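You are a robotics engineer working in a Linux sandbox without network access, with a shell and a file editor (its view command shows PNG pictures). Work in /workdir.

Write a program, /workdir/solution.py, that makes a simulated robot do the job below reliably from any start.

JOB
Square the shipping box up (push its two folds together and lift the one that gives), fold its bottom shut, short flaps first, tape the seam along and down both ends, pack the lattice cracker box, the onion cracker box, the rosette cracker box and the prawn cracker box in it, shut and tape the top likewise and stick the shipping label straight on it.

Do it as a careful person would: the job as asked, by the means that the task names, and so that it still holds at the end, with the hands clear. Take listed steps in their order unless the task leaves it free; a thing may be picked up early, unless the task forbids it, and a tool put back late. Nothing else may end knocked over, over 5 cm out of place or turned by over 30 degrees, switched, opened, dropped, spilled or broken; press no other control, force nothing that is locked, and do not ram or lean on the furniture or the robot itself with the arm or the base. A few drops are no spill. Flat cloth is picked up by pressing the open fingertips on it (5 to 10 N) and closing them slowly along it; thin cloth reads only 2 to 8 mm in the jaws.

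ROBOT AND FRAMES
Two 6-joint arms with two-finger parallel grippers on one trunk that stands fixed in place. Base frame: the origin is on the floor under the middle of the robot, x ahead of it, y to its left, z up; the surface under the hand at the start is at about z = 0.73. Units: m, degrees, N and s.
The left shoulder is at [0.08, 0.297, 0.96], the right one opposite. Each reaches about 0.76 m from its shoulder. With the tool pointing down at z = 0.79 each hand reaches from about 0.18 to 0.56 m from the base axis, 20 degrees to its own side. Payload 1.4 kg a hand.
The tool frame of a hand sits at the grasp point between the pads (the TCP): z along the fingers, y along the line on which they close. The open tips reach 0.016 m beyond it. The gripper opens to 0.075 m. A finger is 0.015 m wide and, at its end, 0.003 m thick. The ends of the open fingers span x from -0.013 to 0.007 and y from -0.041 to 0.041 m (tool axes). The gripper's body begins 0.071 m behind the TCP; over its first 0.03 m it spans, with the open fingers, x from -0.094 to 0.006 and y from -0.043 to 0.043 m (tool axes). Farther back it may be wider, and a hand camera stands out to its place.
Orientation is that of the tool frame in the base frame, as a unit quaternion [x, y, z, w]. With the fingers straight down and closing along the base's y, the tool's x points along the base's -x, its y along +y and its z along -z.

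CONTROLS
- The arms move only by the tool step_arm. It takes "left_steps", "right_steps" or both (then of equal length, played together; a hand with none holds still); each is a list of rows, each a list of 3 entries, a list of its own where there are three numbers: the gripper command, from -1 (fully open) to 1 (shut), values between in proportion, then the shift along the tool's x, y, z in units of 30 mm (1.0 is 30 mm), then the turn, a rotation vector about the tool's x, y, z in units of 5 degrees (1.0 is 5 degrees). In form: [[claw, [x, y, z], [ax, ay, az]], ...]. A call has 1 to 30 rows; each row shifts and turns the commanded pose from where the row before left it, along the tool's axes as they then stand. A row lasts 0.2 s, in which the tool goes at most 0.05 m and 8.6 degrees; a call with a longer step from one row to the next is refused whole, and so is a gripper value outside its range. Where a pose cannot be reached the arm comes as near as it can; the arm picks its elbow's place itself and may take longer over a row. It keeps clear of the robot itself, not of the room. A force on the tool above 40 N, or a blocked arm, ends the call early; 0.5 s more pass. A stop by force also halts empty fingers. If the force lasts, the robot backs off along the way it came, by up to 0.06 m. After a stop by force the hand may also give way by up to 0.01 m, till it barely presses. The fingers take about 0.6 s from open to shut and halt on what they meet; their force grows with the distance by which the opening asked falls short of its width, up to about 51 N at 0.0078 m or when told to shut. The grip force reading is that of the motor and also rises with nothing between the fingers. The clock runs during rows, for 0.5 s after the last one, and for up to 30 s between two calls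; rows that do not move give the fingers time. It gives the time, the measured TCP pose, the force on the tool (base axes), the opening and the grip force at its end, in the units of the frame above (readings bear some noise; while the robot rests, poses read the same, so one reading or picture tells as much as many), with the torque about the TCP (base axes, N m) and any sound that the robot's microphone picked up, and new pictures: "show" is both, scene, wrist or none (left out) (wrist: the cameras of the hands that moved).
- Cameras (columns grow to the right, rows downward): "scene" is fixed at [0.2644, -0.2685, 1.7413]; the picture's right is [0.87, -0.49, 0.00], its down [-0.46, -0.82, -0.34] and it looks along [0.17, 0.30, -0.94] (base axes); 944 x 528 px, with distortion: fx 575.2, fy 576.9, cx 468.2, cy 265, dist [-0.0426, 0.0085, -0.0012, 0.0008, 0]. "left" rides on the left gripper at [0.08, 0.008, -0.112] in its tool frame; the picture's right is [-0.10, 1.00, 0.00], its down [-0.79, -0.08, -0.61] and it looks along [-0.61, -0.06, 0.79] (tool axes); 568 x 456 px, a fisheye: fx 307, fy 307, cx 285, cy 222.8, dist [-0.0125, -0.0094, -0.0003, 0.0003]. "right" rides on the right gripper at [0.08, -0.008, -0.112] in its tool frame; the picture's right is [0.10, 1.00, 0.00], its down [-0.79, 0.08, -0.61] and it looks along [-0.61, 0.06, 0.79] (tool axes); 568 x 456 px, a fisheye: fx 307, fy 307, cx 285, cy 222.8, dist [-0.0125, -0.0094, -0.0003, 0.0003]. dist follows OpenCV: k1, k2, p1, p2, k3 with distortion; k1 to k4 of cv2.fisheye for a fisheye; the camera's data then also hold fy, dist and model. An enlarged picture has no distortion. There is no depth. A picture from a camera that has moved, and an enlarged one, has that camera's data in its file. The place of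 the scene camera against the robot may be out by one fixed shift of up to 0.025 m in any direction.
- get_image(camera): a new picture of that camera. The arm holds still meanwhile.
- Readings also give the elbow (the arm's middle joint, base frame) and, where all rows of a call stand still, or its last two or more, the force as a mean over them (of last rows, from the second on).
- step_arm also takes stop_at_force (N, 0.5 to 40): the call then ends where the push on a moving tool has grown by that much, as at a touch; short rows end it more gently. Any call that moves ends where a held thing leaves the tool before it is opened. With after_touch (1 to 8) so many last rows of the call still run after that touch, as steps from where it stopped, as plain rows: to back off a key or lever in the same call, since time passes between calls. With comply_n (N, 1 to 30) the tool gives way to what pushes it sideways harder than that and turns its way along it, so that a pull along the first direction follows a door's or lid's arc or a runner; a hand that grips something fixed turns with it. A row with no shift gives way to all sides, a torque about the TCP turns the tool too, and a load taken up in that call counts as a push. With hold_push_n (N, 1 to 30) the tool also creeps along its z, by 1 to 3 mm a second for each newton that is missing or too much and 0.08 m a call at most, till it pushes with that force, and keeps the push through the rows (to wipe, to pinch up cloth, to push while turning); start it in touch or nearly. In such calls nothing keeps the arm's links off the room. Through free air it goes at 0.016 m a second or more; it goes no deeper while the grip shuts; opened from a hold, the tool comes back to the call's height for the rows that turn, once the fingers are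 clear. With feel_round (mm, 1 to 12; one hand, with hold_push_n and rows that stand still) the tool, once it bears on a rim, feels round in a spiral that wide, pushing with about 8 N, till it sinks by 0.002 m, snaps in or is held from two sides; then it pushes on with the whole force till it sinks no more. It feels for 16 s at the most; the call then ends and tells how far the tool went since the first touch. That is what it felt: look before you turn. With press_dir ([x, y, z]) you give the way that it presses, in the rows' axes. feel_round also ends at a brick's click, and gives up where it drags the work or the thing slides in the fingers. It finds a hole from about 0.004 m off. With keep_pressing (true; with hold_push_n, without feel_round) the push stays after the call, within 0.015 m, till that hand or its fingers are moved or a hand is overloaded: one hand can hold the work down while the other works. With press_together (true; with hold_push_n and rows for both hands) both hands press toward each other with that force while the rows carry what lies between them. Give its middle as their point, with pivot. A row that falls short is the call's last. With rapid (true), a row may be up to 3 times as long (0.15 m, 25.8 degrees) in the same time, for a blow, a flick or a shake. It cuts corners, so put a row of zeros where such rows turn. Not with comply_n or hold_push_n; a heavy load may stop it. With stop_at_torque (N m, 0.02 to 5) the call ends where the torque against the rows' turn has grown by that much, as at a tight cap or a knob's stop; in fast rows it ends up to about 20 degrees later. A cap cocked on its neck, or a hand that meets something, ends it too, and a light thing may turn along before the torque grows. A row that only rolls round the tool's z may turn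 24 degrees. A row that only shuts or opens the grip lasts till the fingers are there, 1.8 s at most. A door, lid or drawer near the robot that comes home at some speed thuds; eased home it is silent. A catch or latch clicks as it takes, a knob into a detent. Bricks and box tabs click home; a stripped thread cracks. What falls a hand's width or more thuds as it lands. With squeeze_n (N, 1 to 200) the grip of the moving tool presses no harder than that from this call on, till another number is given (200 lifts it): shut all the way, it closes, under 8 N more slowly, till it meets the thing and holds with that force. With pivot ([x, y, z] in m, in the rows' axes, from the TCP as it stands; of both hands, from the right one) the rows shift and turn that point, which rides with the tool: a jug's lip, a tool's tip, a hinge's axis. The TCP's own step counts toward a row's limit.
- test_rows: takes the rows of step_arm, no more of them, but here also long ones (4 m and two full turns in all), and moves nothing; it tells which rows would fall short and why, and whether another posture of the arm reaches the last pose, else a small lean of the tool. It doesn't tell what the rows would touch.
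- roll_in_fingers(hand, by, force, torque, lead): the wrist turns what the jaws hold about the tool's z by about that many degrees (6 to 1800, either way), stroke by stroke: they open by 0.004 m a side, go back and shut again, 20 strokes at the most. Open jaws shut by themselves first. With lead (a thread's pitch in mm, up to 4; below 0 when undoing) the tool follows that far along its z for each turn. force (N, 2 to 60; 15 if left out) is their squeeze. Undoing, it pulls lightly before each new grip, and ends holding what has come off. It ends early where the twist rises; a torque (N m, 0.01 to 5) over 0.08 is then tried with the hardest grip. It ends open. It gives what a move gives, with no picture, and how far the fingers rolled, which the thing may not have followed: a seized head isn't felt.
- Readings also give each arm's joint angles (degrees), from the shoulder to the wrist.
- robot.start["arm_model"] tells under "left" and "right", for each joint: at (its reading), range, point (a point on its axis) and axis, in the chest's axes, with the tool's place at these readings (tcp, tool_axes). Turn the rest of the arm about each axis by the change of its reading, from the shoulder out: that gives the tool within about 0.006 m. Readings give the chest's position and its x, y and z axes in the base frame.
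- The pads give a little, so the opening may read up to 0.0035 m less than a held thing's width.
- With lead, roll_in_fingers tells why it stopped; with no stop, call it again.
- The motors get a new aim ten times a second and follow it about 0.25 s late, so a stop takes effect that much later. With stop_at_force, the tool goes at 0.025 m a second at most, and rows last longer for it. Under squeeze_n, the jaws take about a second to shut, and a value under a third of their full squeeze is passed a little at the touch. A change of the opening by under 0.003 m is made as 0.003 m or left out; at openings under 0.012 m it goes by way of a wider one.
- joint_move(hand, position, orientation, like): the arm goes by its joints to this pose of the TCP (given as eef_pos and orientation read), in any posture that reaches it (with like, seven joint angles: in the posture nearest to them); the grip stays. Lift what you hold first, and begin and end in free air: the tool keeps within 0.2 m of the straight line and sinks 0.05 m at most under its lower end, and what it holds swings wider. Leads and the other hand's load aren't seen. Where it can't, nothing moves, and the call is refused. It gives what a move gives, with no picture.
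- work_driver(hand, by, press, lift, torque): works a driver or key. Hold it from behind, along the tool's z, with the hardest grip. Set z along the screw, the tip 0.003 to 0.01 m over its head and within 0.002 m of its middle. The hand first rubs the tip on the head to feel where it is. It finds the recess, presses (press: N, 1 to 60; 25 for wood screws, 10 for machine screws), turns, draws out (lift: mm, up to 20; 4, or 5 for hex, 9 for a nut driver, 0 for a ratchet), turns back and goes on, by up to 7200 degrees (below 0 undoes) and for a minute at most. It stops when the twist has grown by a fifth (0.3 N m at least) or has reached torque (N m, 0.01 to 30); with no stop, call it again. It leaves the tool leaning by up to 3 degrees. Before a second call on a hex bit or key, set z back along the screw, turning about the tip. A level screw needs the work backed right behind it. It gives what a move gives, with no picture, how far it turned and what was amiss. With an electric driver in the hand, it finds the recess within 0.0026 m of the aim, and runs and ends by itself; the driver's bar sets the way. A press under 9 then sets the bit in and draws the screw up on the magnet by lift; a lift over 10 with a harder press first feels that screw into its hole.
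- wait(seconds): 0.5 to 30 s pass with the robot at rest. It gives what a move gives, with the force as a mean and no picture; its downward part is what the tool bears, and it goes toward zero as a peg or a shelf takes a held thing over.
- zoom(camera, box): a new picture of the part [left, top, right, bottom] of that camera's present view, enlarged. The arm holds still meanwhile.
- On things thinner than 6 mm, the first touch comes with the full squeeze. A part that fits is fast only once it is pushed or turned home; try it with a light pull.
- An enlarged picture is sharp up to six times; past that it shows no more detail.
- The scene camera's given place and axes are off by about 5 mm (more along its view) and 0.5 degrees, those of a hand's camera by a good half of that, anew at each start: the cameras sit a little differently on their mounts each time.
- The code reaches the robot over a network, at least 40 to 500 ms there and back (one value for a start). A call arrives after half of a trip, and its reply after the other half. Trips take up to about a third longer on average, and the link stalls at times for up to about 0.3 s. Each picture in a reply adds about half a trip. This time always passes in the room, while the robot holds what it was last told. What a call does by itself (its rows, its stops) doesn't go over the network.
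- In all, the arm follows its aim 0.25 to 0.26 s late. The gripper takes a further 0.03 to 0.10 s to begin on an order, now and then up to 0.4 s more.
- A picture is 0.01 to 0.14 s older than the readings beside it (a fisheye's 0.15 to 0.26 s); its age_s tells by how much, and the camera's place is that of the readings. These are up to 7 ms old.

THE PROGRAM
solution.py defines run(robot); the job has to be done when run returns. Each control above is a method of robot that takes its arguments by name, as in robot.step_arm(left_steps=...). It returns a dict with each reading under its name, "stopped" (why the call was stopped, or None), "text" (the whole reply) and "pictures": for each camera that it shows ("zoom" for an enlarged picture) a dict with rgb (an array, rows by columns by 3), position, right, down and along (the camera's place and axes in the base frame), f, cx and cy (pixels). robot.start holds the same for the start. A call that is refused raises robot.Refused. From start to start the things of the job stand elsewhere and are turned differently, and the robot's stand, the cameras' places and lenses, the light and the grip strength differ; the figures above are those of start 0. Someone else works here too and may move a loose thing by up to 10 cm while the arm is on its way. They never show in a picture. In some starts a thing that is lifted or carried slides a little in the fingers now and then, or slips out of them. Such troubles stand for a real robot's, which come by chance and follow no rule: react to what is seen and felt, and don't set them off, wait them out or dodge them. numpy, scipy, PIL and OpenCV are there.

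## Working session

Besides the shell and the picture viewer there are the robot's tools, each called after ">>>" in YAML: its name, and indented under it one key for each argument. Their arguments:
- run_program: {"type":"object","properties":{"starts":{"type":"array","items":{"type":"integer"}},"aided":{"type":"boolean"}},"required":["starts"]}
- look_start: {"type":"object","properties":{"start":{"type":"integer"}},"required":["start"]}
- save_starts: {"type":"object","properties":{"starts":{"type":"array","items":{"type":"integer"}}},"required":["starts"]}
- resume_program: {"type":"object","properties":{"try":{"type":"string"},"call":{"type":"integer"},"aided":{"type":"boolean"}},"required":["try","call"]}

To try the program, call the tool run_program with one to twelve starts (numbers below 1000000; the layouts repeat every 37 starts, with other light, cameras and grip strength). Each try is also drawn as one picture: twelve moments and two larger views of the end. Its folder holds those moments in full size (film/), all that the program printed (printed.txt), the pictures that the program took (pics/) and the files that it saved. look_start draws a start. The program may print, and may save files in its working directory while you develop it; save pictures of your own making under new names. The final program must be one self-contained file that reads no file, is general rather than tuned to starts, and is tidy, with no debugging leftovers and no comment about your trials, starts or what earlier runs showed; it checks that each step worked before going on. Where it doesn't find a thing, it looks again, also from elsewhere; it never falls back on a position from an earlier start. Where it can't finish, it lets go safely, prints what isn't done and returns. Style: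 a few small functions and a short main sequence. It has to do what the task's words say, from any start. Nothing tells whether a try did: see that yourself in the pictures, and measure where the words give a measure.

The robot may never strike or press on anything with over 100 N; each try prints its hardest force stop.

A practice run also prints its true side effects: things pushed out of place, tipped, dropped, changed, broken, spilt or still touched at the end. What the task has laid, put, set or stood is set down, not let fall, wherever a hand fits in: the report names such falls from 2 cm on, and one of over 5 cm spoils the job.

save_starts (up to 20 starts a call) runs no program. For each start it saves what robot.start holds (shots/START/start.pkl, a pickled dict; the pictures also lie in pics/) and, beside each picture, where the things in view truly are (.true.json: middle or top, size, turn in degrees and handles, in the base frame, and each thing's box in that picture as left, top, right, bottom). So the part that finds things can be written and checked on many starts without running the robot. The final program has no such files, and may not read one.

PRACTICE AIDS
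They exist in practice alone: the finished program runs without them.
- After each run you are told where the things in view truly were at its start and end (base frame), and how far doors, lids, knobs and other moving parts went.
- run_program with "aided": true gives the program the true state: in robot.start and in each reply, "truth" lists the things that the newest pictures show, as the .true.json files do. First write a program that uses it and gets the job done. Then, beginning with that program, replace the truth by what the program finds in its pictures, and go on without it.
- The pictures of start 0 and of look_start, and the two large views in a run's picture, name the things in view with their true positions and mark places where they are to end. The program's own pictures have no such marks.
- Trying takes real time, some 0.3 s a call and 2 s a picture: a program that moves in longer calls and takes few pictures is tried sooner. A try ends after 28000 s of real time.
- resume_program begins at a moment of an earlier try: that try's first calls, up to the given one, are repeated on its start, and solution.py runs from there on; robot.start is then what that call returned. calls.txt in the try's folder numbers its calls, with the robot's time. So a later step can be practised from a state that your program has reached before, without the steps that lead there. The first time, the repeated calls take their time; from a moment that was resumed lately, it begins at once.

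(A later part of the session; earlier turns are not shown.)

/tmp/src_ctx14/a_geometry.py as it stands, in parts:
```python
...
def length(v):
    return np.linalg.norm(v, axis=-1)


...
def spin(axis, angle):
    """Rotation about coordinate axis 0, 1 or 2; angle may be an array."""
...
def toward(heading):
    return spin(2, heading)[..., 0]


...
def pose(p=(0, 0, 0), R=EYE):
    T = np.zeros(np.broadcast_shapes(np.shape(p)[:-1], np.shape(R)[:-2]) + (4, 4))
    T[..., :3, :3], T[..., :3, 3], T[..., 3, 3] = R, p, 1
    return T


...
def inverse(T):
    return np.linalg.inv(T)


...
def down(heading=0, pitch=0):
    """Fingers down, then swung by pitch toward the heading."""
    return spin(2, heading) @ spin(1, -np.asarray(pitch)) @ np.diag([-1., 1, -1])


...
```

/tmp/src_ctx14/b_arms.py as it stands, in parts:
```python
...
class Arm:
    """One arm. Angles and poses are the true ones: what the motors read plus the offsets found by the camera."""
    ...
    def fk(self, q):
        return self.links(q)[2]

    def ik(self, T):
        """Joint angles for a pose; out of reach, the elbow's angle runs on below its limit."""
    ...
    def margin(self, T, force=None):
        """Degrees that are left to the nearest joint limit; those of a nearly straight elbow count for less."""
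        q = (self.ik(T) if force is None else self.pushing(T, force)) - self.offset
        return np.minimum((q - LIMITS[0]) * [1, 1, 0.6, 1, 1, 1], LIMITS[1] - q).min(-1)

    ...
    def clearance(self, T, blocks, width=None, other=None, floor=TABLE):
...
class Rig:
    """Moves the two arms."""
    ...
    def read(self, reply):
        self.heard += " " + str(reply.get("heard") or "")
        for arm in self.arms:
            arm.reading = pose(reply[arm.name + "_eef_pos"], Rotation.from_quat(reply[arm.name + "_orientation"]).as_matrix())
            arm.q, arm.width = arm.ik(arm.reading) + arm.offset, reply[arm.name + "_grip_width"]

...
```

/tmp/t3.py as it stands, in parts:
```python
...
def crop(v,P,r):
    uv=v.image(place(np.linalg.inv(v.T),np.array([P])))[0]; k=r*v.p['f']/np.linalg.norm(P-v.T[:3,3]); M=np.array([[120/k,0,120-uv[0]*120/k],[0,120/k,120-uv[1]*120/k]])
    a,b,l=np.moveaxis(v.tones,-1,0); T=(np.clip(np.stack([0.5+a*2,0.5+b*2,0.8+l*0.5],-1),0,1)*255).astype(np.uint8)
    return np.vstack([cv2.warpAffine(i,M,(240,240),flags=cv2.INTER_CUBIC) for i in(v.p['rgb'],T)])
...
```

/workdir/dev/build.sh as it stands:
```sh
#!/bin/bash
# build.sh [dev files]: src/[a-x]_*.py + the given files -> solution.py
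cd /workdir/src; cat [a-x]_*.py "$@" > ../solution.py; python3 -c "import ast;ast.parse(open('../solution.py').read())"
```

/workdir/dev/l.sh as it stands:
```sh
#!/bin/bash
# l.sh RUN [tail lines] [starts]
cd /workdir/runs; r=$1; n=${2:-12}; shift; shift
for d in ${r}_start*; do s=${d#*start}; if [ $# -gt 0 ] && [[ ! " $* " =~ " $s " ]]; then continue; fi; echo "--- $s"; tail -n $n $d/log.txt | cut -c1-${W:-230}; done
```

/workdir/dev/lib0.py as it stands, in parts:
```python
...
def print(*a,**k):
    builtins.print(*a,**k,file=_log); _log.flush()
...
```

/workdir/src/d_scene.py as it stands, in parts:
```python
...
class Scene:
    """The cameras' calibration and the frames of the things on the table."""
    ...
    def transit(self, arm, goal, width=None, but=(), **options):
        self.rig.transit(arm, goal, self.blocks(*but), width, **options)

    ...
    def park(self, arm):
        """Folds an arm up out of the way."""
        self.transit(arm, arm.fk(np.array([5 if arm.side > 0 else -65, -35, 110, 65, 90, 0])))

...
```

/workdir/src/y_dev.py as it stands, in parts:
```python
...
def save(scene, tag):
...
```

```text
truly, at the start (base frame, m): shipping box middle [0.372, -0.134, 0.732], turned -105.0 degrees; lattice cracker box middle [0.649, 0.049, 0.749], turned 28.0 degrees; shipping box inside top [0.329, -0.123, 0.813], turned -105.0 degrees; onion cracker box middle [0.606, 0.154, 0.749], turned 176.0 degrees; rosette cracker box middle [0.545, -0.001, 0.749], turned -39.0 degrees; prawn cracker box middle [0.719, 0.219, 0.749], turned 163.0 degrees; shipping label middle [0.709, -0.069, 0.805], turned -98.0 degrees; shipping box left bottom flap middle [0.295, -0.083, 0.738], turned to 0.0 degrees (shut 90.0, open 0.0); shipping box front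 bottom flap middle [0.284, -0.111, 0.732], turned to 0.0 degrees (shut 90.0, open 0.0); shipping box left wall middle [0.38, -0.105, 0.738], turned to 2.0 degrees (shut 90.0, open 0.0); shipping box back bottom flap middle [0.243, -0.265, 0.741], turned to 0.0 degrees (shut 90.0, open 0.0); shipping box left top flap middle [0.464, -0.127, 0.738], turned to 0.0 degrees (shut 90.0, open 0.0); shipping box back wall middle [0.331, -0.289, 0.741], turned to 178.0 degrees (shut 90.0, open 0.0); shipping box front top flap middle [0.461, -0.158, 0.732], turned to 0.0 degrees (shut 90.0, open 0.0); shipping box back top flap middle [0.42, -0.312, 0.741], turned to 0.0 degrees (shut 90.0, open 0.0); red tape gun middle [0.194, -0.438, 0.759], turned -34.0 degrees
truly, at the end (base frame, m): shipping box middle [0.372, -0.134, 0.732], turned -105.0 degrees; lattice cracker box middle [0.649, 0.049, 0.749], turned 28.0 degrees; shipping box inside top [0.329, -0.123, 0.813], turned -105.0 degrees; onion cracker box middle [0.606, 0.154, 0.749], turned 176.0 degrees; rosette cracker box middle [0.545, -0.001, 0.749], turned -39.0 degrees; prawn cracker box middle [0.719, 0.219, 0.749], turned 163.0 degrees; shipping label middle [0.709, -0.069, 0.805], turned -98.0 degrees; red tape gun middle [0.194, -0.438, 0.759], turned -34.0 degrees; shipping box right bottom flap middle [0.239, -0.296, 0.735], turned to -0.0 degrees (shut 90.0, open 0.0); shipping box back bottom flap middle [0.243, -0.265, 0.741], turned to 0.0 degrees (shut 90.0, open 0.0); shipping box right wall middle [0.324, -0.318, 0.735], turned to 2.0 degrees (shut 90.0, open 0.0); shipping box back wall middle [0.331, -0.289, 0.741], turned to 178.0 degrees (shut 90.0, open 0.0); shipping box right top flap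 middle [0.408, -0.34, 0.735], turned to -0.0 degrees (shut 90.0, open 0.0); shipping box back top flap middle [0.42, -0.312, 0.741], turned to 0.0 degrees (shut 90.0, open 0.0); shipping box front bottom flap middle [0.284, -0.111, 0.732], turned to 0.0 degrees (shut 90.0, open 0.0); shipping box left bottom flap middle [0.295, -0.083, 0.738], turned to 0.0 degrees (shut 90.0, open 0.0)
truly, parts that move: shipping box left bottom flap turns from 90 (shut) to 0 (open) degrees: 0 at the start, 0 to 0 on the way, 0 at the end; shipping box front bottom flap turns from 90 (shut) to 0 (open) degrees: 0 at the start, 0 to 0 on the way, 0 at the end; shipping box left wall turns from 90 (shut) to 0 (open) degrees: 2 at the start, 2 to 2 on the way, 2 at the end; shipping box back bottom flap turns from 90 (shut) to 0 (open) degrees: 0 at the start, 0 to 0 on the way, 0 at the end; shipping box left top flap turns from 90 (shut) to 0 (open) degrees: 0 at the start, 0 to 0 on the way, 0 at the end; shipping box back wall turns from 90 (shut) to 0 (open) degrees: 178 at the start, 178 to 178 on the way, 178 at the end; shipping box front top flap turns from 90 (shut) to 0 (open) degrees: 0 at the start, 0 to 0 on the way, 0 at the end; shipping box back top flap turns from 90 (shut) to 0 (open) degrees: 0 at the start, 0 to 0 on the way, 0 at the end

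start 59: the program did not end by itself; ended at 145 s after 76 calls; force stops 0; side effects: none; picture: runs/103_start59/film.png
truly, at the start (base frame, m): shipping box middle [0.422, -0.126, 0.732], turned -110.0 degrees; lattice cracker box middle [0.483, 0.083, 0.749], turned 109.0 degrees; shipping box inside top [0.38, -0.111, 0.813], turned -110.0 degrees; onion cracker box middle [0.65, 0.254, 0.749], turned -69.0 degrees; rosette cracker box middle [0.61, 0.033, 0.749], turned -117.0 degrees; prawn cracker box middle [0.703, 0.107, 0.749], turned 103.0 degrees; shipping label middle [0.696, -0.087, 0.805], turned -138.0 degrees; shipping box left bottom flap middle [0.35, -0.068, 0.738], turned to 0.0 degrees (shut 90.0, open 0.0); shipping box front bottom flap middle [0.336, -0.096, 0.732], turned to 0.0 degrees (shut 90.0, open 0.0); shipping box left wall middle [0.432, -0.098, 0.738], turned to 2.0 degrees (shut 90.0, open 0.0); shipping box back bottom flap middle [0.282, -0.246, 0.741], turned to 0.0 degrees (shut 90.0, open 0.0); shipping box back wall middle [0.368, -0.277, 0.741], turned to 178.0 degrees (shut 90.0, open 0.0); shipping box left top flap middle [0.514, -0.127, 0.738], turned to 0.0 degrees (shut 90.0, open 0.0); shipping box front top flap middle [0.508, -0.157, 0.732], turned to 0.0 degrees (shut 90.0, open 0.0); shipping box back top flap middle [0.454, -0.308, 0.741], turned to 0.0 degrees (shut 90.0, open 0.0); red tape gun middle [0.201, -0.379, 0.759], turned -45.0 degrees
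truly, at the end (base frame, m): shipping box middle [0.422, -0.126, 0.732], turned -110.0 degrees; lattice cracker box middle [0.483, 0.083, 0.749], turned 109.0 degrees; shipping box inside top [0.38, -0.111, 0.813], turned -110.0 degrees; onion cracker box middle [0.65, 0.254, 0.749], turned -69.0 degrees; rosette cracker box middle [0.61, 0.033, 0.749], turned -117.0 degrees; prawn cracker box middle [0.703, 0.107, 0.749], turned 103.0 degrees; shipping label middle [0.696, -0.087, 0.805], turned -138.0 degrees; red tape gun middle [0.201, -0.379, 0.759], turned -45.0 degrees; shipping box right bottom flap middle [0.275, -0.276, 0.735], turned to 0.0 degrees (shut 90.0, open 0.0); shipping box back bottom flap middle [0.282, -0.246, 0.741], turned to 0.0 degrees (shut 90.0, open 0.0); shipping box back wall middle [0.368, -0.277, 0.741], turned to 178.0 degrees (shut 90.0, open 0.0); shipping box back top flap middle [0.454, -0.308, 0.741], turned to 0.0 degrees (shut 90.0, open 0.0); shipping box front bottom flap middle [0.336, -0.096, 0.732], turned to 0.0 degrees (shut 90.0, open 0.0); shipping box left bottom flap middle [0.35, -0.068, 0.738], turned to 0.0 degrees (shut 90.0, open 0.0); shipping box left wall middle [0.432, -0.098, 0.738], turned to 2.0 degrees (shut 90.0, open 0.0); shipping box front top flap middle [0.508, -0.157, 0.732], turned to 0.0 degrees (shut 90.0, open 0.0)
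truly, parts that move: shipping box left bottom flap turns from 90 (shut) to 0 (open) degrees: 0 at the start, 0 to 0 on the way, 0 at the end; shipping box front bottom flap turns from 90 (shut) to 0 (open) degrees: 0 at the start, 0 to 0 on the way, 0 at the end; shipping box left wall turns from 90 (shut) to 0 (open) degrees: 2 at the start, 2 to 2 on the way, 2 at the end; shipping box back bottom flap turns from 90 (shut) to 0 (open) degrees: 0 at the start, 0 to 0 on the way, 0 at the end; shipping box back wall turns from 90 (shut) to 0 (open) degrees: 178 at the start, 178 to 178 on the way, 178 at the end; shipping box left top flap turns from 90 (shut) to 0 (open) degrees: 0 at the start, 0 to 0 on the way, 0 at the end; shipping box front top flap turns from 90 (shut) to 0 (open) degrees: 0 at the start, 0 to 0 on the way, 0 at the end; shipping box back top flap turns from 90 (shut) to 0 (open) degrees: 0 at the start, 0 to 0 on the way, 0 at the end

start 62: the program ran to its end; ended at 282 s after 156 calls; force stops 0; side effects: order carton left bottom is still touched; order carton front bottom is still touched; picture: runs/103_start62/film.png
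truly, at the start (base frame, m): shipping box middle [0.487, -0.078, 0.732], turned -96.0 degrees; lattice cracker box middle [0.438, 0.198, 0.749], turned -59.0 degrees; shipping box inside top [0.443, -0.074, 0.813], turned -96.0 degrees; onion cracker box middle [0.428, 0.38, 0.749], turned -116.0 degrees; rosette cracker box middle [0.608, 0.143, 0.749], turned 148.0 degrees; prawn cracker box middle [0.547, 0.274, 0.749], turned -74.0 degrees; shipping label middle [0.665, 0.283, 0.805], turned -54.0 degrees; shipping box left bottom flap middle [0.403, -0.04, 0.738], turned to 0.0 degrees (shut 90.0, open 0.0); shipping box front bottom flap middle [0.396, -0.069, 0.732], turned to 0.0 degrees (shut 90.0, open 0.0); shipping box back bottom flap middle [0.381, -0.229, 0.741], turned to 0.0 degrees (shut 90.0, open 0.0); shipping box left wall middle [0.49, -0.048, 0.738], turned to 2.0 degrees (shut 90.0, open 0.0); shipping box back wall middle [0.472, -0.238, 0.741], turned to 178.0 degrees (shut 90.0, open 0.0); shipping box left top flap middle [0.577, -0.057, 0.738], turned to 0.0 degrees (shut 90.0, open 0.0); shipping box front top flap middle [0.578, -0.087, 0.732], turned to 0.0 degrees (shut 90.0, open 0.0); label feeder middle [0.686, 0.298, 0.767], turned -54.0 degrees; shipping box back top flap middle [0.562, -0.247, 0.741], turned to 0.0 degrees (shut 90.0, open 0.0)
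truly, at the end (base frame, m): shipping box middle [0.359, -0.091, 0.862], turned -94.0 degrees; lattice cracker box middle [0.438, 0.198, 0.749], turned -59.0 degrees; shipping box inside top [0.441, -0.098, 0.905], turned -94.0 degrees; onion cracker box middle [0.428, 0.38, 0.749], turned -116.0 degrees; rosette cracker box middle [0.608, 0.143, 0.749], turned 148.0 degrees; prawn cracker box middle [0.547, 0.274, 0.749], turned -74.0 degrees; shipping label middle [0.665, 0.283, 0.805], turned -54.0 degrees; shipping box left bottom flap middle [0.368, -0.062, 0.95], turned to 1.3 degrees (shut 90.0, open 0.0); shipping box front bottom flap middle [0.36, -0.092, 0.954], turned to -0.9 degrees (shut 90.0, open 0.0); shipping box left wall middle [0.367, -0.062, 0.862], turned to 2.0 degrees (shut 90.0, open 0.0); shipping box right bottom flap middle [0.348, -0.281, 0.948], turned to -0.1 degrees (shut 90.0, open 0.0); shipping box left top flap middle [0.366, -0.061, 0.775], turned to -0.9 degrees (shut 90.0, open 0.0); shipping box back bottom flap middle [0.357, -0.252, 0.952], turned to 0.4 degrees (shut 90.0, open 0.0); shipping box right wall middle [0.347, -0.281, 0.861], turned to 2.0 degrees (shut 90.0, open 0.0); shipping box front top flap middle [0.357, -0.09, 0.771], turned to 0.2 degrees (shut 90.0, open 0.0); shipping box back wall middle [0.356, -0.251, 0.861], turned to 178.0 degrees (shut 90.0, open 0.0)
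truly, parts that move: shipping box left bottom flap turns from 90 (shut) to 0 (open) degrees: 0 at the start, 0 to 1.7 on the way, 1.3 at the end; shipping box front bottom flap turns from 90 (shut) to 0 (open) degrees: 0 at the start, -0.9 to 0.2 on the way, -0.9 at the end; shipping box back bottom flap turns from 90 (shut) to 0 (open) degrees: 0 at the start, -5.5 to 0.9 on the way, 0.4 at the end; shipping box left wall turns from 90 (shut) to 0 (open) degrees: 2 at the start, 2 to 41.6 on the way, 2 at the end; shipping box back wall turns from 90 (shut) to 0 (open) degrees: 178 at the start, 138.4 to 178 on the way, 178 at the end; shipping box left top flap turns from 90 (shut) to 0 (open) degrees: 0 at the start, -1 to 0.6 on the way, -0.9 at the end; shipping box front top flap turns from 90 (shut) to 0 (open) degrees: 0 at the start, 0 to 2.2 on the way, 0.2 at the end; shipping box back top flap turns from 90 (shut) to 0 (open) degrees: 0 at the start, 0 to 0.6 on the way, 0.6 at the end

start 65: the program did not end by itself; ended at 104 s after 58 calls; force stops 0; side effects: none; picture: runs/103_start65/film.png
truly, at the start (base frame, m): lattice cracker box middle [0.485, -0.002, 0.749], turned -139.0 degrees; shipping box inside top [0.452, -0.198, 0.813], turned -157.0 degrees; onion cracker box middle [0.581, 0.117, 0.749], turned 26.0 degrees; rosette cracker box middle [0.609, -0.083, 0.749], turned -133.0 degrees; prawn cracker box middle [0.712, 0.082, 0.749], turned 128.0 degrees; shipping label middle [0.719, -0.138, 0.805], turned -101.0 degrees; shipping box back bottom flap middle [0.287, -0.217, 0.741], turned to 0.0 degrees (shut 90.0, open 0.0); shipping box right bottom flap middle [0.26, -0.232, 0.735], turned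 to -0.0 degrees (shut 90.0, open 0.0); shipping box back wall middle [0.322, -0.301, 0.741], turned to 178.0 degrees (shut 90.0, open 0.0); shipping box front bottom flap middle [0.434, -0.155, 0.732], turned to 0.0 degrees (shut 90.0, open 0.0); shipping box left bottom flap middle [0.463, -0.147, 0.738], turned to 0.0 degrees (shut 90.0, open 0.0); shipping box left wall middle [0.497, -0.227, 0.738], turned to 2.0 degrees (shut 90.0, open 0.0); shipping box back top flap middle [0.358, -0.385, 0.741], turned to 0.0 degrees (shut 90.0, open 0.0); shipping box front top flap middle [0.505, -0.323, 0.732], turned to 0.0 degrees (shut 90.0, open 0.0); shipping box left top flap middle [0.531, -0.308, 0.738], turned to 0.0 degrees (shut 90.0, open 0.0); red tape gun middle [0.155, -0.478, 0.759], turned -41.0 degrees
truly, at the end (base frame, m): lattice cracker box middle [0.485, -0.002, 0.749], turned -139.0 degrees; shipping box inside top [0.452, -0.198, 0.813], turned -157.0 degrees; onion cracker box middle [0.581, 0.117, 0.749], turned 26.0 degrees; rosette cracker box middle [0.609, -0.083, 0.749], turned -133.0 degrees; prawn cracker box middle [0.712, 0.082, 0.749], turned 128.0 degrees; shipping label middle [0.719, -0.138, 0.805], turned -101.0 degrees; red tape gun middle [0.155, -0.478, 0.759], turned -41.0 degrees; shipping box right top flap middle [0.328, -0.393, 0.735], turned to -0.0 degrees (shut 90.0, open 0.0); shipping box back top flap middle [0.358, -0.385, 0.741], turned to 0.0 degrees (shut 90.0, open 0.0); shipping box right wall middle [0.294, -0.313, 0.735], turned to 2.0 degrees (shut 90.0, open 0.0); shipping box back wall middle [0.322, -0.301, 0.741], turned to 178.0 degrees (shut 90.0, open 0.0); shipping box right bottom flap middle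 [0.26, -0.232, 0.735], turned to -0.0 degrees (shut 90.0, open 0.0)
truly, parts that move: shipping box back bottom flap turns from 90 (shut) to 0 (open) degrees: 0 at the start, 0 to 0 on the way, 0 at the end; shipping box right bottom flap turns from 90 (shut) to 0 (open) degrees: -0 at the start, -0 to -0 on the way, -0 at the end; shipping box back wall turns from 90 (shut) to 0 (open) degrees: 178 at the start, 178 to 178 on the way, 178 at the end; shipping box front bottom flap turns from 90 (shut) to 0 (open) degrees: 0 at the start, 0 to 0 on the way, 0 at the end; shipping box left bottom flap turns from 90 (shut) to 0 (open) degrees: 0 at the start, 0 to 0 on the way, 0 at the end; shipping box left wall turns from 90 (shut) to 0 (open) degrees: 2 at the start, 2 to 2 on the way, 2 at the end; shipping box back top flap turns from 90 (shut) to 0 (open) degrees: 0 at the start, 0 to 0 on the way, 0 at the end; shipping box front top flap turns from 90 (shut) to 0 (open) degrees: 0 at the start, 0 to 0 on the way, 0 at the end

start 67: the program ran to its end; ended at 1325 s after 821 calls; force stops 0; side effects: none; picture: runs/103_start67/film.png
truly, at the start (base frame, m): shipping box middle [0.473, -0.025, 0.732], turned -73.0 degrees; lattice cracker box middle [0.424, 0.193, 0.749], turned 140.0 degrees; shipping box inside top [0.431, -0.038, 0.813], turned -73.0 degrees; onion cracker box middle [0.501, 0.312, 0.749], turned 82.0 degrees; rosette cracker box middle [0.667, 0.297, 0.749], turned 84.0 degrees; prawn cracker box middle [0.538, 0.159, 0.749], turned -76.0 degrees; shipping label middle [0.671, 0.152, 0.805], turned -70.0 degrees; shipping box left bottom flap middle [0.381, -0.022, 0.738], turned to 0.0 degrees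 (shut 90.0, open 0.0); shipping box front bottom flap middle [0.386, -0.052, 0.732], turned to 0.0 degrees (shut 90.0, open 0.0); shipping box left wall middle [0.465, 0.004, 0.738], turned to 2.0 degrees (shut 90.0, open 0.0); shipping box back bottom flap middle [0.432, -0.205, 0.741], turned to 0.0 degrees (shut 90.0, open 0.0); shipping box left top flap middle [0.548, 0.029, 0.738], turned to 0.0 degrees (shut 90.0, open 0.0); shipping box back wall middle [0.519, -0.178, 0.741], turned to 178.0 degrees (shut 90.0, open 0.0); shipping box front top flap middle [0.561, 0.001, 0.732], turned to 0.0 degrees (shut 90.0, open 0.0); shipping box back top flap middle [0.607, -0.152, 0.741], turned to 0.0 degrees (shut 90.0, open 0.0)
truly, at the end (base frame, m): shipping box middle [0.458, -0.206, 0.782], turned 139.0 degrees; lattice cracker box middle [0.586, -0.15, 0.756], turned 140.0 degrees; prawn cracker box middle [0.591, -0.154, 0.794], turned -39.0 degrees; shipping label middle [0.673, 0.152, 0.805], turned -72.0 degrees; red tape gun middle [0.508, -0.546, 0.759], turned 27.0 degrees; shipping box right wall middle [0.429, -0.073, 0.782], turned to 91.5 degrees (shut 90.0, open 0.0); shipping box left wall middle [0.598, -0.219, 0.782], turned to 91.5 degrees (shut 90.0, open 0.0); shipping box right top flap middle [0.459, -0.1, 0.83], turned to 89.4 degrees (shut 90.0, open 0.0); shipping box left top flap middle [0.568, -0.192, 0.83], turned to 88.5 degrees (shut 90.0, open 0.0); shipping box front top flap middle [0.476, -0.185, 0.862], turned to 43.9 degrees (shut 90.0, open 0.0); shipping box left bottom flap middle [0.568, -0.192, 0.735], turned to 89.7 degrees (shut 90.0, open 0.0); shipping box front bottom flap middle [0.485, -0.176, 0.732], turned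 to 90.0 degrees (shut 90.0, open 0.0); shipping box back top flap middle [0.547, -0.11, 0.858], turned to 52.3 degrees (shut 90.0, open 0.0); label feeder middle [0.697, 0.16, 0.767], turned -72.0 degrees
truly, parts that move: shipping box left bottom flap turns from 90 (shut) to 0 (open) degrees: 0 at the start, -1.6 to 169.7 on the way, 89.7 at the end; shipping box front bottom flap turns from 90 (shut) to 0 (open) degrees: 0 at the start, -3.8 to 90.3 on the way, 90 at the end; shipping box left wall turns from 90 (shut) to 0 (open) degrees: 2 at the start, 2 to 110.8 on the way, 91.5 at the end; shipping box back bottom flap turns from 90 (shut) to 0 (open) degrees: 0 at the start, -5.2 to 90.3 on the way, 90 at the end; shipping box left top flap turns from 90 (shut) to 0 (open) degrees: 0 at the start, -2.7 to 94.8 on the way, 88.5 at the end; shipping box back wall turns from 90 (shut) to 0 (open) degrees: 178 at the start, 69.2 to 178 on the way, 88.5 at the end; shipping box front top flap turns from 90 (shut) to 0 (open) degrees: 0 at the start, -3.8 to 90.3 on the way, 43.9 at the end; shipping box back top flap turns from 90 (shut) to 0 (open) degrees: 0 at the start, -1.9 to 90.3 on the way, 52.3 at the end

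start 72: the program ran to its end; ended at 518 s after 295 calls; force stops 0; side effects: order carton back bottom is still touched; picture: runs/103_start72/film.png
truly, at the start (base frame, m): lattice cracker box middle [0.359, 0.11, 0.749], turned -56.0 degrees; shipping box inside top [0.515, -0.079, 0.813], turned -124.0 degrees; onion cracker box middle [0.332, 0.223, 0.749], turned 101.0 degrees; rosette cracker box middle [0.533, 0.119, 0.749], turned 90.0 degrees; prawn cracker box middle [0.509, 0.27, 0.749], turned 172.0 degrees; shipping label middle [0.619, 0.099, 0.805], turned -85.0 degrees; shipping box back bottom flap middle [0.387, -0.187, 0.741], turned to 0.0 degrees (shut 90.0, open 0.0); shipping box right bottom flap middle [0.374, -0.214, 0.735], turned to -0.0 degrees (shut 90.0, open 0.0); shipping box front bottom flap middle [0.476, -0.054, 0.732], turned to 0.0 degrees (shut 90.0, open 0.0); shipping box left bottom flap middle [0.495, -0.031, 0.738], turned to 0.0 degrees (shut 90.0, open 0.0); shipping box back wall middle [0.463, -0.237, 0.741], turned to 178.0 degrees (shut 90.0, open 0.0); label feeder middle [0.645, 0.102, 0.767], turned -85.0 degrees; shipping box left wall middle [0.568, -0.079, 0.738], turned to 2.0 degrees (shut 90.0, open 0.0); shipping box back top flap middle [0.539, -0.288, 0.741], turned to 0.0 degrees (shut 90.0, open 0.0); shipping box front top flap middle [0.628, -0.155, 0.732], turned to 0.0 degrees (shut 90.0, open 0.0)
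truly, at the end (base frame, m): shipping box middle [0.364, -0.095, 0.867], turned -94.0 degrees; lattice cracker box middle [0.359, 0.11, 0.749], turned -55.0 degrees; shipping box inside top [0.445, -0.097, 0.912], turned -94.0 degrees; onion cracker box middle [0.332, 0.223, 0.749], turned 101.0 degrees; rosette cracker box middle [0.534, 0.131, 0.749], turned 82.0 degrees; prawn cracker box middle [0.509, 0.27, 0.749], turned 172.0 degrees; shipping label middle [0.619, 0.099, 0.805], turned -85.0 degrees; shipping box left bottom flap middle [0.448, -0.03, 0.905], turned to 96.5 degrees (shut 90.0, open 0.0); shipping box right bottom flap middle [0.442, -0.171, 0.919], turned to 89.2 degrees (shut 90.0, open 0.0); shipping box back bottom flap middle [0.527, -0.107, 0.959], turned to -0.6 degrees (shut 90.0, open 0.0); shipping box right wall middle [0.438, -0.215, 0.874], turned to 87.6 degrees (shut 90.0, open 0.0); shipping box left wall middle [0.453, 0.008, 0.861], turned to 87.6 degrees (shut 90.0, open 0.0); shipping box back wall middle [0.526, -0.112, 0.868], turned to 92.4 degrees (shut 90.0, open 0.0); shipping box front bottom flap middle [0.363, -0.089, 0.958], turned to -1.4 degrees (shut 90.0, open 0.0); shipping box right top flap middle [0.437, -0.221, 0.787], turned to -1.2 degrees (shut 90.0, open 0.0); shipping box back top flap middle [0.525, -0.118, 0.777], turned to 1.0 degrees (shut 90.0, open 0.0)
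truly, parts that move: shipping box back bottom flap turns from 90 (shut) to 0 (open) degrees: 0 at the start, -6.9 to 2.1 on the way, -0.6 at the end; shipping box right bottom flap turns from 90 (shut) to 0 (open) degrees: -0 at the start, -0 to 149 on the way, 89.2 at the end; shipping box front bottom flap turns from 90 (shut) to 0 (open) degrees: 0 at the start, -3.3 to 2.2 on the way, -1.4 at the end; shipping box left bottom flap turns from 90 (shut) to 0 (open) degrees: 0 at the start, -3.4 to 171.3 on the way, 96.5 at the end; shipping box back wall turns from 90 (shut) to 0 (open) degrees: 178 at the start, 67.5 to 178 on the way, 92.4 at the end; shipping box left wall turns from 90 (shut) to 0 (open) degrees: 2 at the start, 2 to 112.5 on the way, 87.6 at the end; shipping box back top flap turns from 90 (shut) to 0 (open) degrees: 0 at the start, 0 to 1.3 on the way, 1 at the end; shipping box front top flap turns from 90 (shut) to 0 (open) degrees: 0 at the start, -21.1 to 3.5 on the way, -7.3 at the end
```

```bash
cd /workdir; tail -n 3 runs/103_start37/printed.txt | cut -c1-300; tail -n 2 runs/103_start37/calls.txt | cut -c1-200; W=260 dev/l.sh 103 4 37 38 43 46 55 59 65; free -g; cat /sys/fs/cgroup/memory.max /sys/fs/cgroup/memory.events 2>/dev/null
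```

```text
70 137.4 s get_image
71 137.7 s get_image
--- 37
 tab (0.580,-0.118,0); fla 10,2/0; lea ; lab 7,4/0; gun 18,1/0; lat 7,1/1; oni 6,4/1; ros 7,5/1; pra 8,5/1;
== 0 make_room #57 t=94
 #57 take r gun 8 gun 18,0/1; w22 True
 #64 put gun (0.375,-0.600,30) gun 14,-0/1;
--- 38
 tab (0.576,-0.139,-2); fla 4,-15/-3; lea ; lab 16,-19/-2; gun -2,-13/-2; lat 17,-10/-3; oni 25,-9/-3; ros 14,-16/-3; pra 24,-21/-3;
== 0 make_room #57 t=88
 #57 take r gun 8 gun -2,-14/-2; w22 True
 #64 put gun (0.350,-0.600,30) gun -8,-15/-2;
--- 43
 SHORT 43 r (row 18: arm would meet robot's body; short by 0.004 m and 7.0 degrees) lea ; fla 1,-0/-0; lab 6,-0/-1; gun 6,7/-0;
--- 46
 #59 take r gun 8 gun 19,0/3; SHORT 64 r (row 4: arm would meet robot's body; short by 0.004 m and 0.0 degrees) SHORT 65 r (row 1: arm would meet robot's body; short by 0.011 m and 0.0 degrees) STOP 67 pped in row 5 (right hand): the force on the tool passed i
 #67 put gun (0.025,-0.525,-30) STOP 68 pped in row 6 (right hand): the force on the tool passed its limit  [r gap77/16 q-8,-9,-2,-3,3,-7 f3] SHORT 69 r (row 1: arm would meet robot's body; short by 0.011 m and 1.0 degrees) [r gap205/12 q-43,11,-14,5,5,-38 f2]
 #83 take l lat 8 lat 4,15/3; w54 True
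 #90 put lat (0.650,0.200,150) lat -1,21/2;
--- 55
 tab (0.498,-0.298,-43); fla 1,11/2; lea ; lab -5,25/2; gun 30,32/-14; lat -8,21/3; oni -11,20/2; ros -4,19/3; pra -6,35/-178;
== 0 make_room #58 t=85
 #58 take r gun -5 SHORT 59 r (row 8: arm would meet robot's body; short by 0.017 m and 2.0 degrees) [r gap119/14 q14,6,19,-11,5,8 f2] gun 30,33/-16; SHORT 63 r (row 1: arm would meet robot's body; short by 0.012 m and 1.0 degrees) [r gap173/19 q18,13,29,-23,7
 #71 take r gun -2 SHORT 72 r (row 26: arm would meet robot's body; short by 0.006 m and 5.0 degrees) SHORT 73 r (row 1: arm would meet robot's body; short by 0.008 m and 7.0 degrees) gun False; gun False; gun 54,58/-31; SHORT 83 r (row 1: arm would meet robot
--- 59
 tab (0.504,-0.304,-45); fla 4,3/0; lea ; lab 41,7/-88; gun 20,12/-8; lat 3,6/-0; oni 4,10/-0; ros 6,6/-0; pra 4,7/0;
== 0 make_room #59 t=97
 #59 take r gun -4 SHORT 60 r (row 10: arm would meet robot's body; short by 0.014 m and 2.0 degrees) [r gap66/11 q14,8,8,-3,5,14 f1] gun 17,12/-7; SHORT 64 r (row 1: arm would meet robot's body; short by 0.012 m and 2.0 degrees) [r gap119/19 q23,16,17,-13,8,2
 #72 take r gun -2 SHORT 73 r (row 9: arm would meet robot's body; short by 0.011 m and 1.0 degrees) gun 8,-1/0; w75 False
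--- 65
 SHORT 40 r (row 7: arm would meet robot's body; short by 0.013 m and 6.0 degrees) [r gap69/116 q-87,-19,5,23,-63,46 f1] SHORT 41 r (row 1: arm would meet robot's body; short by 0.005 m and 8.0 degrees) [r gap74/123 q-91,-19,4,25,-63,49 f2] SHORT 45 r (row 1: 
               total        used        free      shared  buff/cache   available
Mem:               3           0           3           0           0           3
Swap:              0           0           0
```

```bash
cd /workdir; dmesg 2>/dev/null | tail -3 | cut -c1-200; cat /tmp/sv.py; grep -c . runs/103_start44/calls.txt; grep -h "SHORT" runs/103_start{43,46,55,59,65}/log.txt | grep -o "SHORT [0-9]* [rl] ([^;]*" | sed 's/SHORT [0-9]* //; s/row [0-9]*//' | sort | uniq -c; W=330 dev/l.sh 103 7 44 53 62 67 72
```

```text
# offline replay of a survey: python3 sv.py RUN_startN ...
exec(open('/tmp/h2.py').read())
def truth_of(n):
    out={}
    for f in glob.glob(f'/workdir/shots/{n%37}/pics/*.true.json'):
        t=json.load(open(f)); out.update({x['name']:x for x in (t if isinstance(t,list) else t['things'])})
    return out
def true_spot(TR,name):
    if name=='flat':
        i=TR.get('shipping box inside'); return i and np.r_[(np.array(i['top'])+0.08*toward(i['yaw'])+0.045*toward(i['yaw']+90))[:2],i['yaw']]
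    t=TR.get(dict(label='shipping label',gun='red tape gun').get(name,name+' cracker box'))
    if not t: return None
    if name=='gun': return np.r_[(np.array(t['centre'])+spin(2,t['yaw'])@[-0.0934,-0.017,0])[:2],t['yaw']]
    return np.r_[t['centre'][:2],t['yaw']+90*(name=='label')]
def off(TR,name,T):
    t=true_spot(TR,name)
    if t is None: return '(%.2f,%.2f,%.0f)'%tuple(spot_of(T))
    d=spot_of(T)-t; return '%.0f,%.0f/%.0f'%(d[0]*1000,d[1]*1000,wrapped(d[2]))
SH=[]; _F=Fit.__init__
def _i(s,*a,**k): _F(s,*a,**k); SH.append(s.share)
Fit.__init__=_i
class Replay(Fake):
    def __init__(s,d):
        n=int(d.split('start')[-1]); Fake.__init__(s,n%37); s.files=sorted(f for f in glob.glob(f'/workdir/runs/{d}/pics/*.png'))
        s.start['pictures']={c:loadpic(f'/workdir/runs/{d}/pics/000_{c}.png') for c in('scene','left','right')}
        s.q={c:[f for f in s.files if f.endswith(c+'.png')][1:] for c in('scene','left','right')}; s.TR=truth_of(n)
    def get_image(s,camera): return dict(pictures={camera:loadpic(s.q[camera].pop(0))})
def replay(d):
    r=Replay(d); s=Scene(Rig(r)); m0={a:inverse(pose(Fake(int(d.split('start')[-1])%37).start[a.name+'_eef_pos'],Rotation.from_quat(r.start[a.name+'_orientation']).as_matrix()))@camera_pose(Fake(int(d.split('start')[-1])%37).start['pictures'][a.name]) for a in s.rig.arms}
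    for a in s.rig.arms: a.camera=m0[a]
    def park(arm): arm.q=np.array([5 if arm.side>0 else -65,-35,110,65,90,0.]); arm.aim=arm.pose
    def transit(arm,*a,**k): arm.q=arm.ik(camera_pose(loadpic(r.q[arm.name][0]))@inverse(m0[arm]))+arm.offset; arm.aim=arm.pose
    s.park=park; s.rig.transit=transit; s.rig.grip=lambda *a,**k:0; s.postures=lambda arm,count,*t:range(count)
    if int(d[:3])<94:
        s.postures=lambda arm,count,*t:range(6); r.q['scene']=r.q['scene'][:1]*20; v0=s.view; keep={}
        def view(arm=None):
            if arm: return v0(arm)
            if not keep: keep[0]=v0()
            return copy.copy(keep[0])
        s.view=view; [park(a) for a in s.rig.arms]; view()
    s.seek=lambda n:print(' SEEK',n,end='')
    f0=s.find; s.seen=[]
    def find(name,views,*a,**k):
        SH.clear(); ok=f0(name,views,*a,**k); s.seen.append((name,views)); print('',name[:3],ok and off(r.TR,name,s.at[name]),'/'.join('%.0f'%(100*x) for x in SH),end=';'); SH.clear(); return ok
    s.find=find; s.TR=r.TR
    return s
if __name__=='__main__' and sys.argv[0].endswith('sv.py'):
  for d in sys.argv[1:]:
    s=replay(d); t=time.time(); print(d,end='')
    try: s.survey()
    except (Trouble,IndexError) as e: print(' EXC',repr(e),end='')
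    print('\n   =>',*[n[:3]+' '+off(s.TR,n,T)+';' for n,T in s.at.items()],'%.0fs'%(time.time()-t))
566
     38 r (: arm would meet robot's body
--- 44
 #498 stow (0.441,-0.023,-74) mv17 88[-1,-2,-4,3] 58 T88[0,-2,-0,1] e2,3,4/1 r-0,1,1 
 #511 take l ros 8 ros -0,6/1; w54 True
 #520 put ros (0.325,0.350,90) ros -6,5/-0;
 #529 take l ros 8 ros -6,6/0; w54 True STOP 539 pped in row 1 (left hand): the held thing left the tool; the comman [l gap9/3 q1,-1,0,-2,-0,-2 f2] ros -5,5/1;
 #549 take l ros 8 ros False; ros False; ros False; ros False;
 #566 EXC Trouble('the rosette was not found') pack:1866 take:2127 take:1168 recheck:865 seek:998

--- 53
 #193 prise (0.399,-0.248,-121) mv2 3[0,0,0,-0] 95/39 T2[0,-0,-0,0] e-9,-6,0/-2 l-1,-2,-2 r1,0,0  spot (0.392,-0.244,-122) 3
 #199 prise (0.401,-0.248,-120) mv2 2[-0,0,0,-0] 94 T2[0,-0,-0,0] e-7,-5,-0/-2 l-1,-1,-3 r0,0,-0  SHORT 200 r (row 4: arm would meet robot's body; short by 0.005 m and 0.0 degrees) [l gap74/1 q-0,8,2,-9,-1,-1 f1] SHORT 201 r (row 1: arm would meet robot's body; short by 0.013 m and 1.0 degrees) [l gap74/2 q-0,9,0,-6,-1,-1 f1] SH
 #213 prise (0.401,-0.250,-120) mv2 2[0,-0,0,0] 96/39 T2[0,-0,-0,0] e-8,-7,-0/-2 l-1,-2,0 r-0,0,-0  spot (0.392,-0.244,-122) 3 SHORT 214 l (row 7: arm can't take that pose from this posture; short by 0.012 m and 3.0 degrees) [l gap192/16 q-4,-1,46,-45,3,12 f1]
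 #220 prise (0.401,-0.247,-120) mv3 2[-0,0,0,-0] 93 T2[0,-0,-0,0] e-7,-4,-0/-2 l-1,-1,-3 r0,0,0  SHORT 221 r (row 2: arm would meet robot's body; short by 0.004 m and 0.0 degrees) SHORT 222 r (row 1: arm would meet robot's body; short by 0.012 m and 0.0 degrees) SHORT 223 r (row 1: arm would meet robot's body; short by 0.005 m a
 #234 prise (0.401,-0.250,-120) mv3 3[0,0,0,0] 94/94 T2[0,-0,-0,0] e-8,-7,0/-2 l-1,-2,-1 r0,1,0 
 #234 EXC Trouble('the flat box would not open') unfold:1494

--- 62
 #123 stand_up (0.512,-0.125,-97) mv4 24[1,0,-0,0] 79 T24[0,-0,0,0] e2,6,1/1 l-2,0,-3 r0,1,0 
 #139 stand_up (0.464,0.016,-69) mv4 41[-2,-3,-1,3] 75 T39[0,-0,0,1] e0,10,-0/1 l-2,-0,0 r1,-0,0 
== 3 fold_short_flaps #139 t=261
 #143 take (0.461,0.020,-69) mv5 39[-1,-4,-1,-2] 71 T39[0,-0,0,1] e-4,14,-0/0 l-2,-1,-1 r0,0,1  spot (0.452,-0.064,-92) 15
 #155 fold_shor (0.420,-0.126,-92) mv0 39[-1,-4,-1,-2] 14/19 T2[1,-0,-1,0] e62,45,-1/3 l-1,0,-0 r2,-0,1 FAILED
 #155 EXC Trouble('the box is not where it should be') fold_short_flaps:1623 look:2100 look:1335

--- 67
 #748 fold_long (0.514,-0.145,-41) mv2 88[90,90,85,86] 78 T88[90,89,85,82] e1,0,4/-0 l1,-1,-0 r-1,2,2 
== 10 tape_seam #748 t=1196
 #748 take r gun 8 gun 2,3/-0; w22 True SHORT 761 r (row 12: joint 4, 5 at its end (1 is at shoulder); short by 0.003 m and 3.0 degrees) [r gap172/37 q21,-20,6,91,23,-112 f6] <rip> <snap> [l gap83/14 q0,5,1,7,5,-0 f10] [l gap86/15 q0,5,2,6,5,0 f11] [l gap85/14 q0,5,2,6,6,-0 f11] [l gap86/14 q0,5,3,5,7,-0 f11]
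 #807 put gun (0.441,-0.599,30) gun 3,2/-0;
 #820 tape_seam (0.515,-0.145,-41) mv1 88[90,90,85,86] 84 T88[89,88,44,52] e1,1,4/-1 l0,-1,1 
 #820 EXC Trouble('the tape does not hold the seam') tape_seam:1761 check:26

--- 72
 #252 look (0.446,-0.098,-93) mv11 89[16,101,-1,-1] 63/74/58 T88[94,89,-2,-0] e1,7,-7/0 l-1,-5,-1 r-0,0,-1 
 #264 look (0.445,-0.097,-93) mv2 88[31,100,-2,-1] 68/28 T88[94,89,-1,-1] e1,5,-7/0 l-1,-4,0 r-0,1,0 
 #273 look (0.447,-0.098,-92) mv2 88[15,99,-4,-0] 65/77/66 T88[95,89,-1,-0] e2,6,-7/2 l-1,-4,0 r-2,1,-0 
 #285 look (0.445,-0.097,-93) mv5 88[32,98,-5,-2] 77/25 T88[94,89,-1,-0] e-0,5,-7/1 l-2,-4,0 r-2,1,-3 
 #294 look (0.447,-0.098,-92) mv4 88[15,97,-6,-0] 66/74/64 T88[96,89,-1,-1] e2,6,-6/2 l-1,-5,-0 r-2,1,-1 
 #294 EXC Trouble('a short flap would not stay down') fold_short_flaps:1630 fold_short_flap:1599 check:26
```

```bash
cd /workdir; ls runs/103_start59/film | tr '\n' ' '; python3 -c "
from PIL import Image
im=Image.open('runs/103_start59/film.png'); print(im.size); w,h=im.size; im.crop((0,int(h*0.55),w,h)).resize((1200,int(h*0.45*1200/w))).save('pics/a.png')"
```

```text
00_0s.png 01_14s.png 02_25s.png 03_39s.png 04_58s.png 05_65s.png 06_78s.png 07_90s.png 08_97s.png 09_121s.png 10_143s.png 11_145s.png (1280, 1000)
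```

View /workdir/pics/a.png

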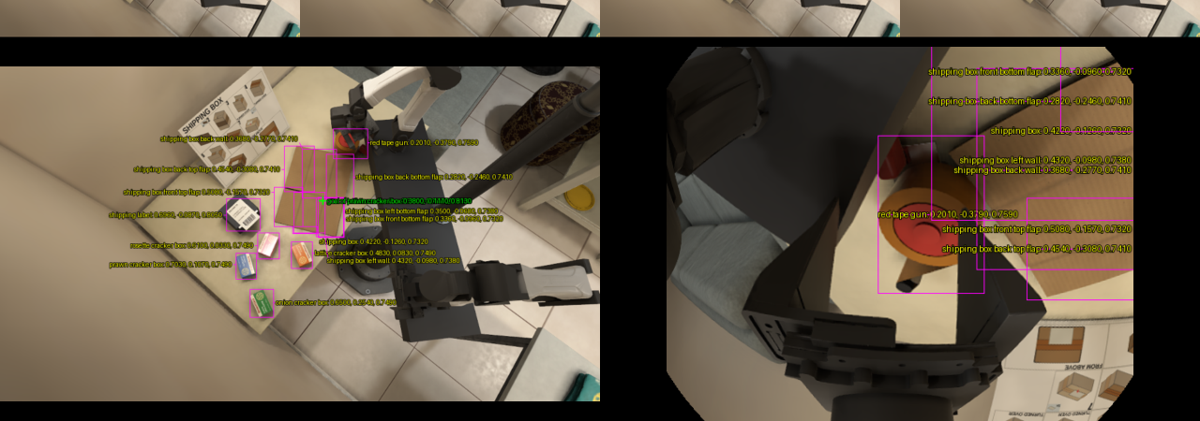

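```bash
cd /workdir; cat > /tmp/probe.py <<'E'
import pickle
def run(robot):
    rig = Rig(robot); scene = Scene(rig); arm = rig.right; out = []; rng = np.random.default_rng(1)
    scene.park(rig.left); rig.transit(arm, pose((0.3, -0.45, 1.0), down(-30, 10)), [])
    while len(out) < 500:
        a = rng.uniform(-110, 70); start = arm.axis + 0.42 * toward(a); start[2] = rng.uniform(0.75, 1.0)
        end = np.array([rng.uniform(-0.05, 0.1), rng.uniform(-0.35, 0.1) if a > 0 else rng.uniform(-0.36, -0.25), start[2] + rng.uniform(-0.02, 0.02)])
        R = down(a + rng.uniform(-70, 70), rng.uniform(-35, 75)) @ spin(2, rng.uniform(-115, 115))
        way = np.array([pose(start + (end - start) * k, R) for k in np.arange(0, 1, 0.012 / length(end - start))])
        cl = arm.clearance(way, [], floor=0.5); mg = arm.margin(way)
        i = int(np.argmax(cl < 0.1)); way, cl, mg = way[i:i + 22], cl[i:i + 22], mg[i:i + 22]
        bad = np.flatnonzero((mg < 2) | (cl < -0.03)); n = bad[0] if len(bad) else len(way)
        if n < 4 or cl[:n].min() > 0.045 or cl[0] < 0.06: continue
        q0, q1 = arm.ik(arm.sent), arm.ik(way[0]); lead = arm.fk(q0 + (q1 - q0) * np.arange(1, 8)[:, None] / 8)
        if arm.clearance(lead, [], floor=0.5).min() < 0.06: continue
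        way = np.concatenate([lead, way[:n]]); D = inverse(np.concatenate([[arm.sent], way[:-1]])) @ way
        rows = [[-1, list(d / 0.03), list(w / 5)] for d, w in zip(D[:, :3, 3], Rotation.from_matrix(D[:, :3, :3]).as_rotvec(degrees=True))]
        try: out.append((way, robot.test_rows(right_steps=rows)["text"]))
        except robot.Refused as e: out.append((way, "REF " + str(e)))
        if len(out) % 20 == 0: pickle.dump(out, open("probe.pkl", "wb"))
E
dev/build.sh /tmp/probe.py
```

```text
(no output)
```

>>> run_program:
  starts: [8]

```text
start 8: the program ran to its end; ended at 158 s after 502 calls; force stops 0; side effects: none; picture: runs/104_start8/film.png
truly, at the start (base frame, m): shipping box middle [0.487, -0.112, 0.732], turned -61.0 degrees; lattice cracker box middle [0.383, 0.096, 0.749], turned -2.0 degrees; shipping box inside top [0.448, -0.134, 0.813], turned -61.0 degrees; onion cracker box middle [0.408, 0.229, 0.749], turned -55.0 degrees; rosette cracker box middle [0.49, 0.093, 0.749], turned -77.0 degrees; prawn cracker box middle [0.517, 0.21, 0.749], turned 75.0 degrees; shipping label middle [0.617, 0.159, 0.805], turned -91.0 degrees; shipping box left bottom flap middle [0.396, -0.128, 0.738], turned to 0.0 degrees (shut 90.0, open 0.0); shipping box front bottom flap middle [0.407, -0.156, 0.732], turned to 0.0 degrees (shut 90.0, open 0.0); shipping box left wall middle [0.472, -0.086, 0.738], turned to 2.0 degrees (shut 90.0, open 0.0); shipping box left top flap middle [0.549, -0.044, 0.738], turned to 0.0 degrees (shut 90.0, open 0.0); shipping box back bottom flap middle [0.483, -0.296, 0.741], turned to 0.0 degrees (shut 90.0, open 0.0); shipping box front top flap middle [0.567, -0.068, 0.732], turned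 to 0.0 degrees (shut 90.0, open 0.0); label feeder middle [0.643, 0.159, 0.767], turned -91.0 degrees; shipping box back wall middle [0.564, -0.252, 0.741], turned to 178.0 degrees (shut 90.0, open 0.0); shipping box back top flap middle [0.644, -0.209, 0.741], turned to 0.0 degrees (shut 90.0, open 0.0)
truly, at the end (base frame, m): shipping box middle [0.487, -0.112, 0.732], turned -61.0 degrees; lattice cracker box middle [0.383, 0.096, 0.749], turned -2.0 degrees; shipping box inside top [0.448, -0.134, 0.813], turned -61.0 degrees; onion cracker box middle [0.408, 0.229, 0.749], turned -55.0 degrees; rosette cracker box middle [0.49, 0.093, 0.749], turned -77.0 degrees; prawn cracker box middle [0.517, 0.21, 0.749], turned 75.0 degrees; shipping label middle [0.617, 0.159, 0.805], turned -91.0 degrees; shipping box back bottom flap middle [0.483, -0.296, 0.741], turned to 0.0 degrees (shut 90.0, open 0.0); shipping box right bottom flap middle [0.501, -0.321, 0.735], turned to -0.0 degrees (shut 90.0, open 0.0); shipping box front bottom flap middle [0.407, -0.156, 0.732], turned to 0.0 degrees (shut 90.0, open 0.0); red tape gun middle [0.604, -0.515, 0.759], turned -5.0 degrees; shipping box back wall middle [0.564, -0.252, 0.741], turned to 178.0 degrees (shut 90.0, open 0.0); shipping box left bottom flap middle [0.396, -0.128, 0.738], turned to 0.0 degrees (shut 90.0, open 0.0)
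truly, parts that move: shipping box left bottom flap turns from 90 (shut) to 0 (open) degrees: 0 at the start, 0 to 0 on the way, 0 at the end; shipping box front bottom flap turns from 90 (shut) to 0 (open) degrees: 0 at the start, 0 to 0 on the way, 0 at the end; shipping box left wall turns from 90 (shut) to 0 (open) degrees: 2 at the start, 2 to 2 on the way, 2 at the end; shipping box left top flap turns from 90 (shut) to 0 (open) degrees: 0 at the start, 0 to 0 on the way, 0 at the end; shipping box back bottom flap turns from 90 (shut) to 0 (open) degrees: 0 at the start, 0 to 0 on the way, 0 at the end; shipping box front top flap turns from 90 (shut) to 0 (open) degrees: 0 at the start, 0 to 0 on the way, 0 at the end; shipping box back wall turns from 90 (shut) to 0 (open) degrees: 178 at the start, 178 to 178 on the way, 178 at the end; shipping box back top flap turns from 90 (shut) to 0 (open) degrees: 0 at the start, 0 to 0 on the way, 0 at the end
```

```bash
cd /tmp; cat > pb.py <<'E'
exec(open('/tmp/h2.py').read())
import re
out=pickle.load(open('/workdir/runs/104_start8/probe.pkl','rb')); arm=Arm('right',-1)
if __name__=='__main__':
  for w,t in out[:4]: print(len(w),t[:420].replace('\n',' | '))
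  import collections; print(collections.Counter(re.sub(r'[\d.]+','',t)[:70] for w,t in out).most_common(6))
E
python3 pb.py
```

```text
22 right hand would fall short: row 16, 17, 18, 19, 20, 21, 22 (row 16: the arm would meet the robot's body; short by 0.006 m and 0.0 degrees; no clear posture reaches the last pose from here)
29 every row is in reach
18 right hand would fall short: row 16, 17, 18 (row 16: the arm would meet the robot's body; short by 0.013 m and 0.0 degrees; no clear posture reaches the last pose from here)
18 right hand would fall short: row 12, 13, 14, 15, 16, 17, 18 (row 12: the arm would meet the robot's body; short by 0.01 m and 0.0 degrees; no clear posture reaches the last pose from here)
[('every row is in reach', 94), ('right hand would fall short: row , , , , , , , , ,  (row : the arm wou', 38), ('right hand would fall short: row , , , ,  (row : the arm would meet th', 35), ('right hand would fall short: row , , , , , , ,  (row : the arm would m', 31), ('right hand would fall short: row , , , , , , , ,  (row : the arm would', 30), ('right hand would fall short: row ,  (row : the arm would meet the robo', 29)]
```

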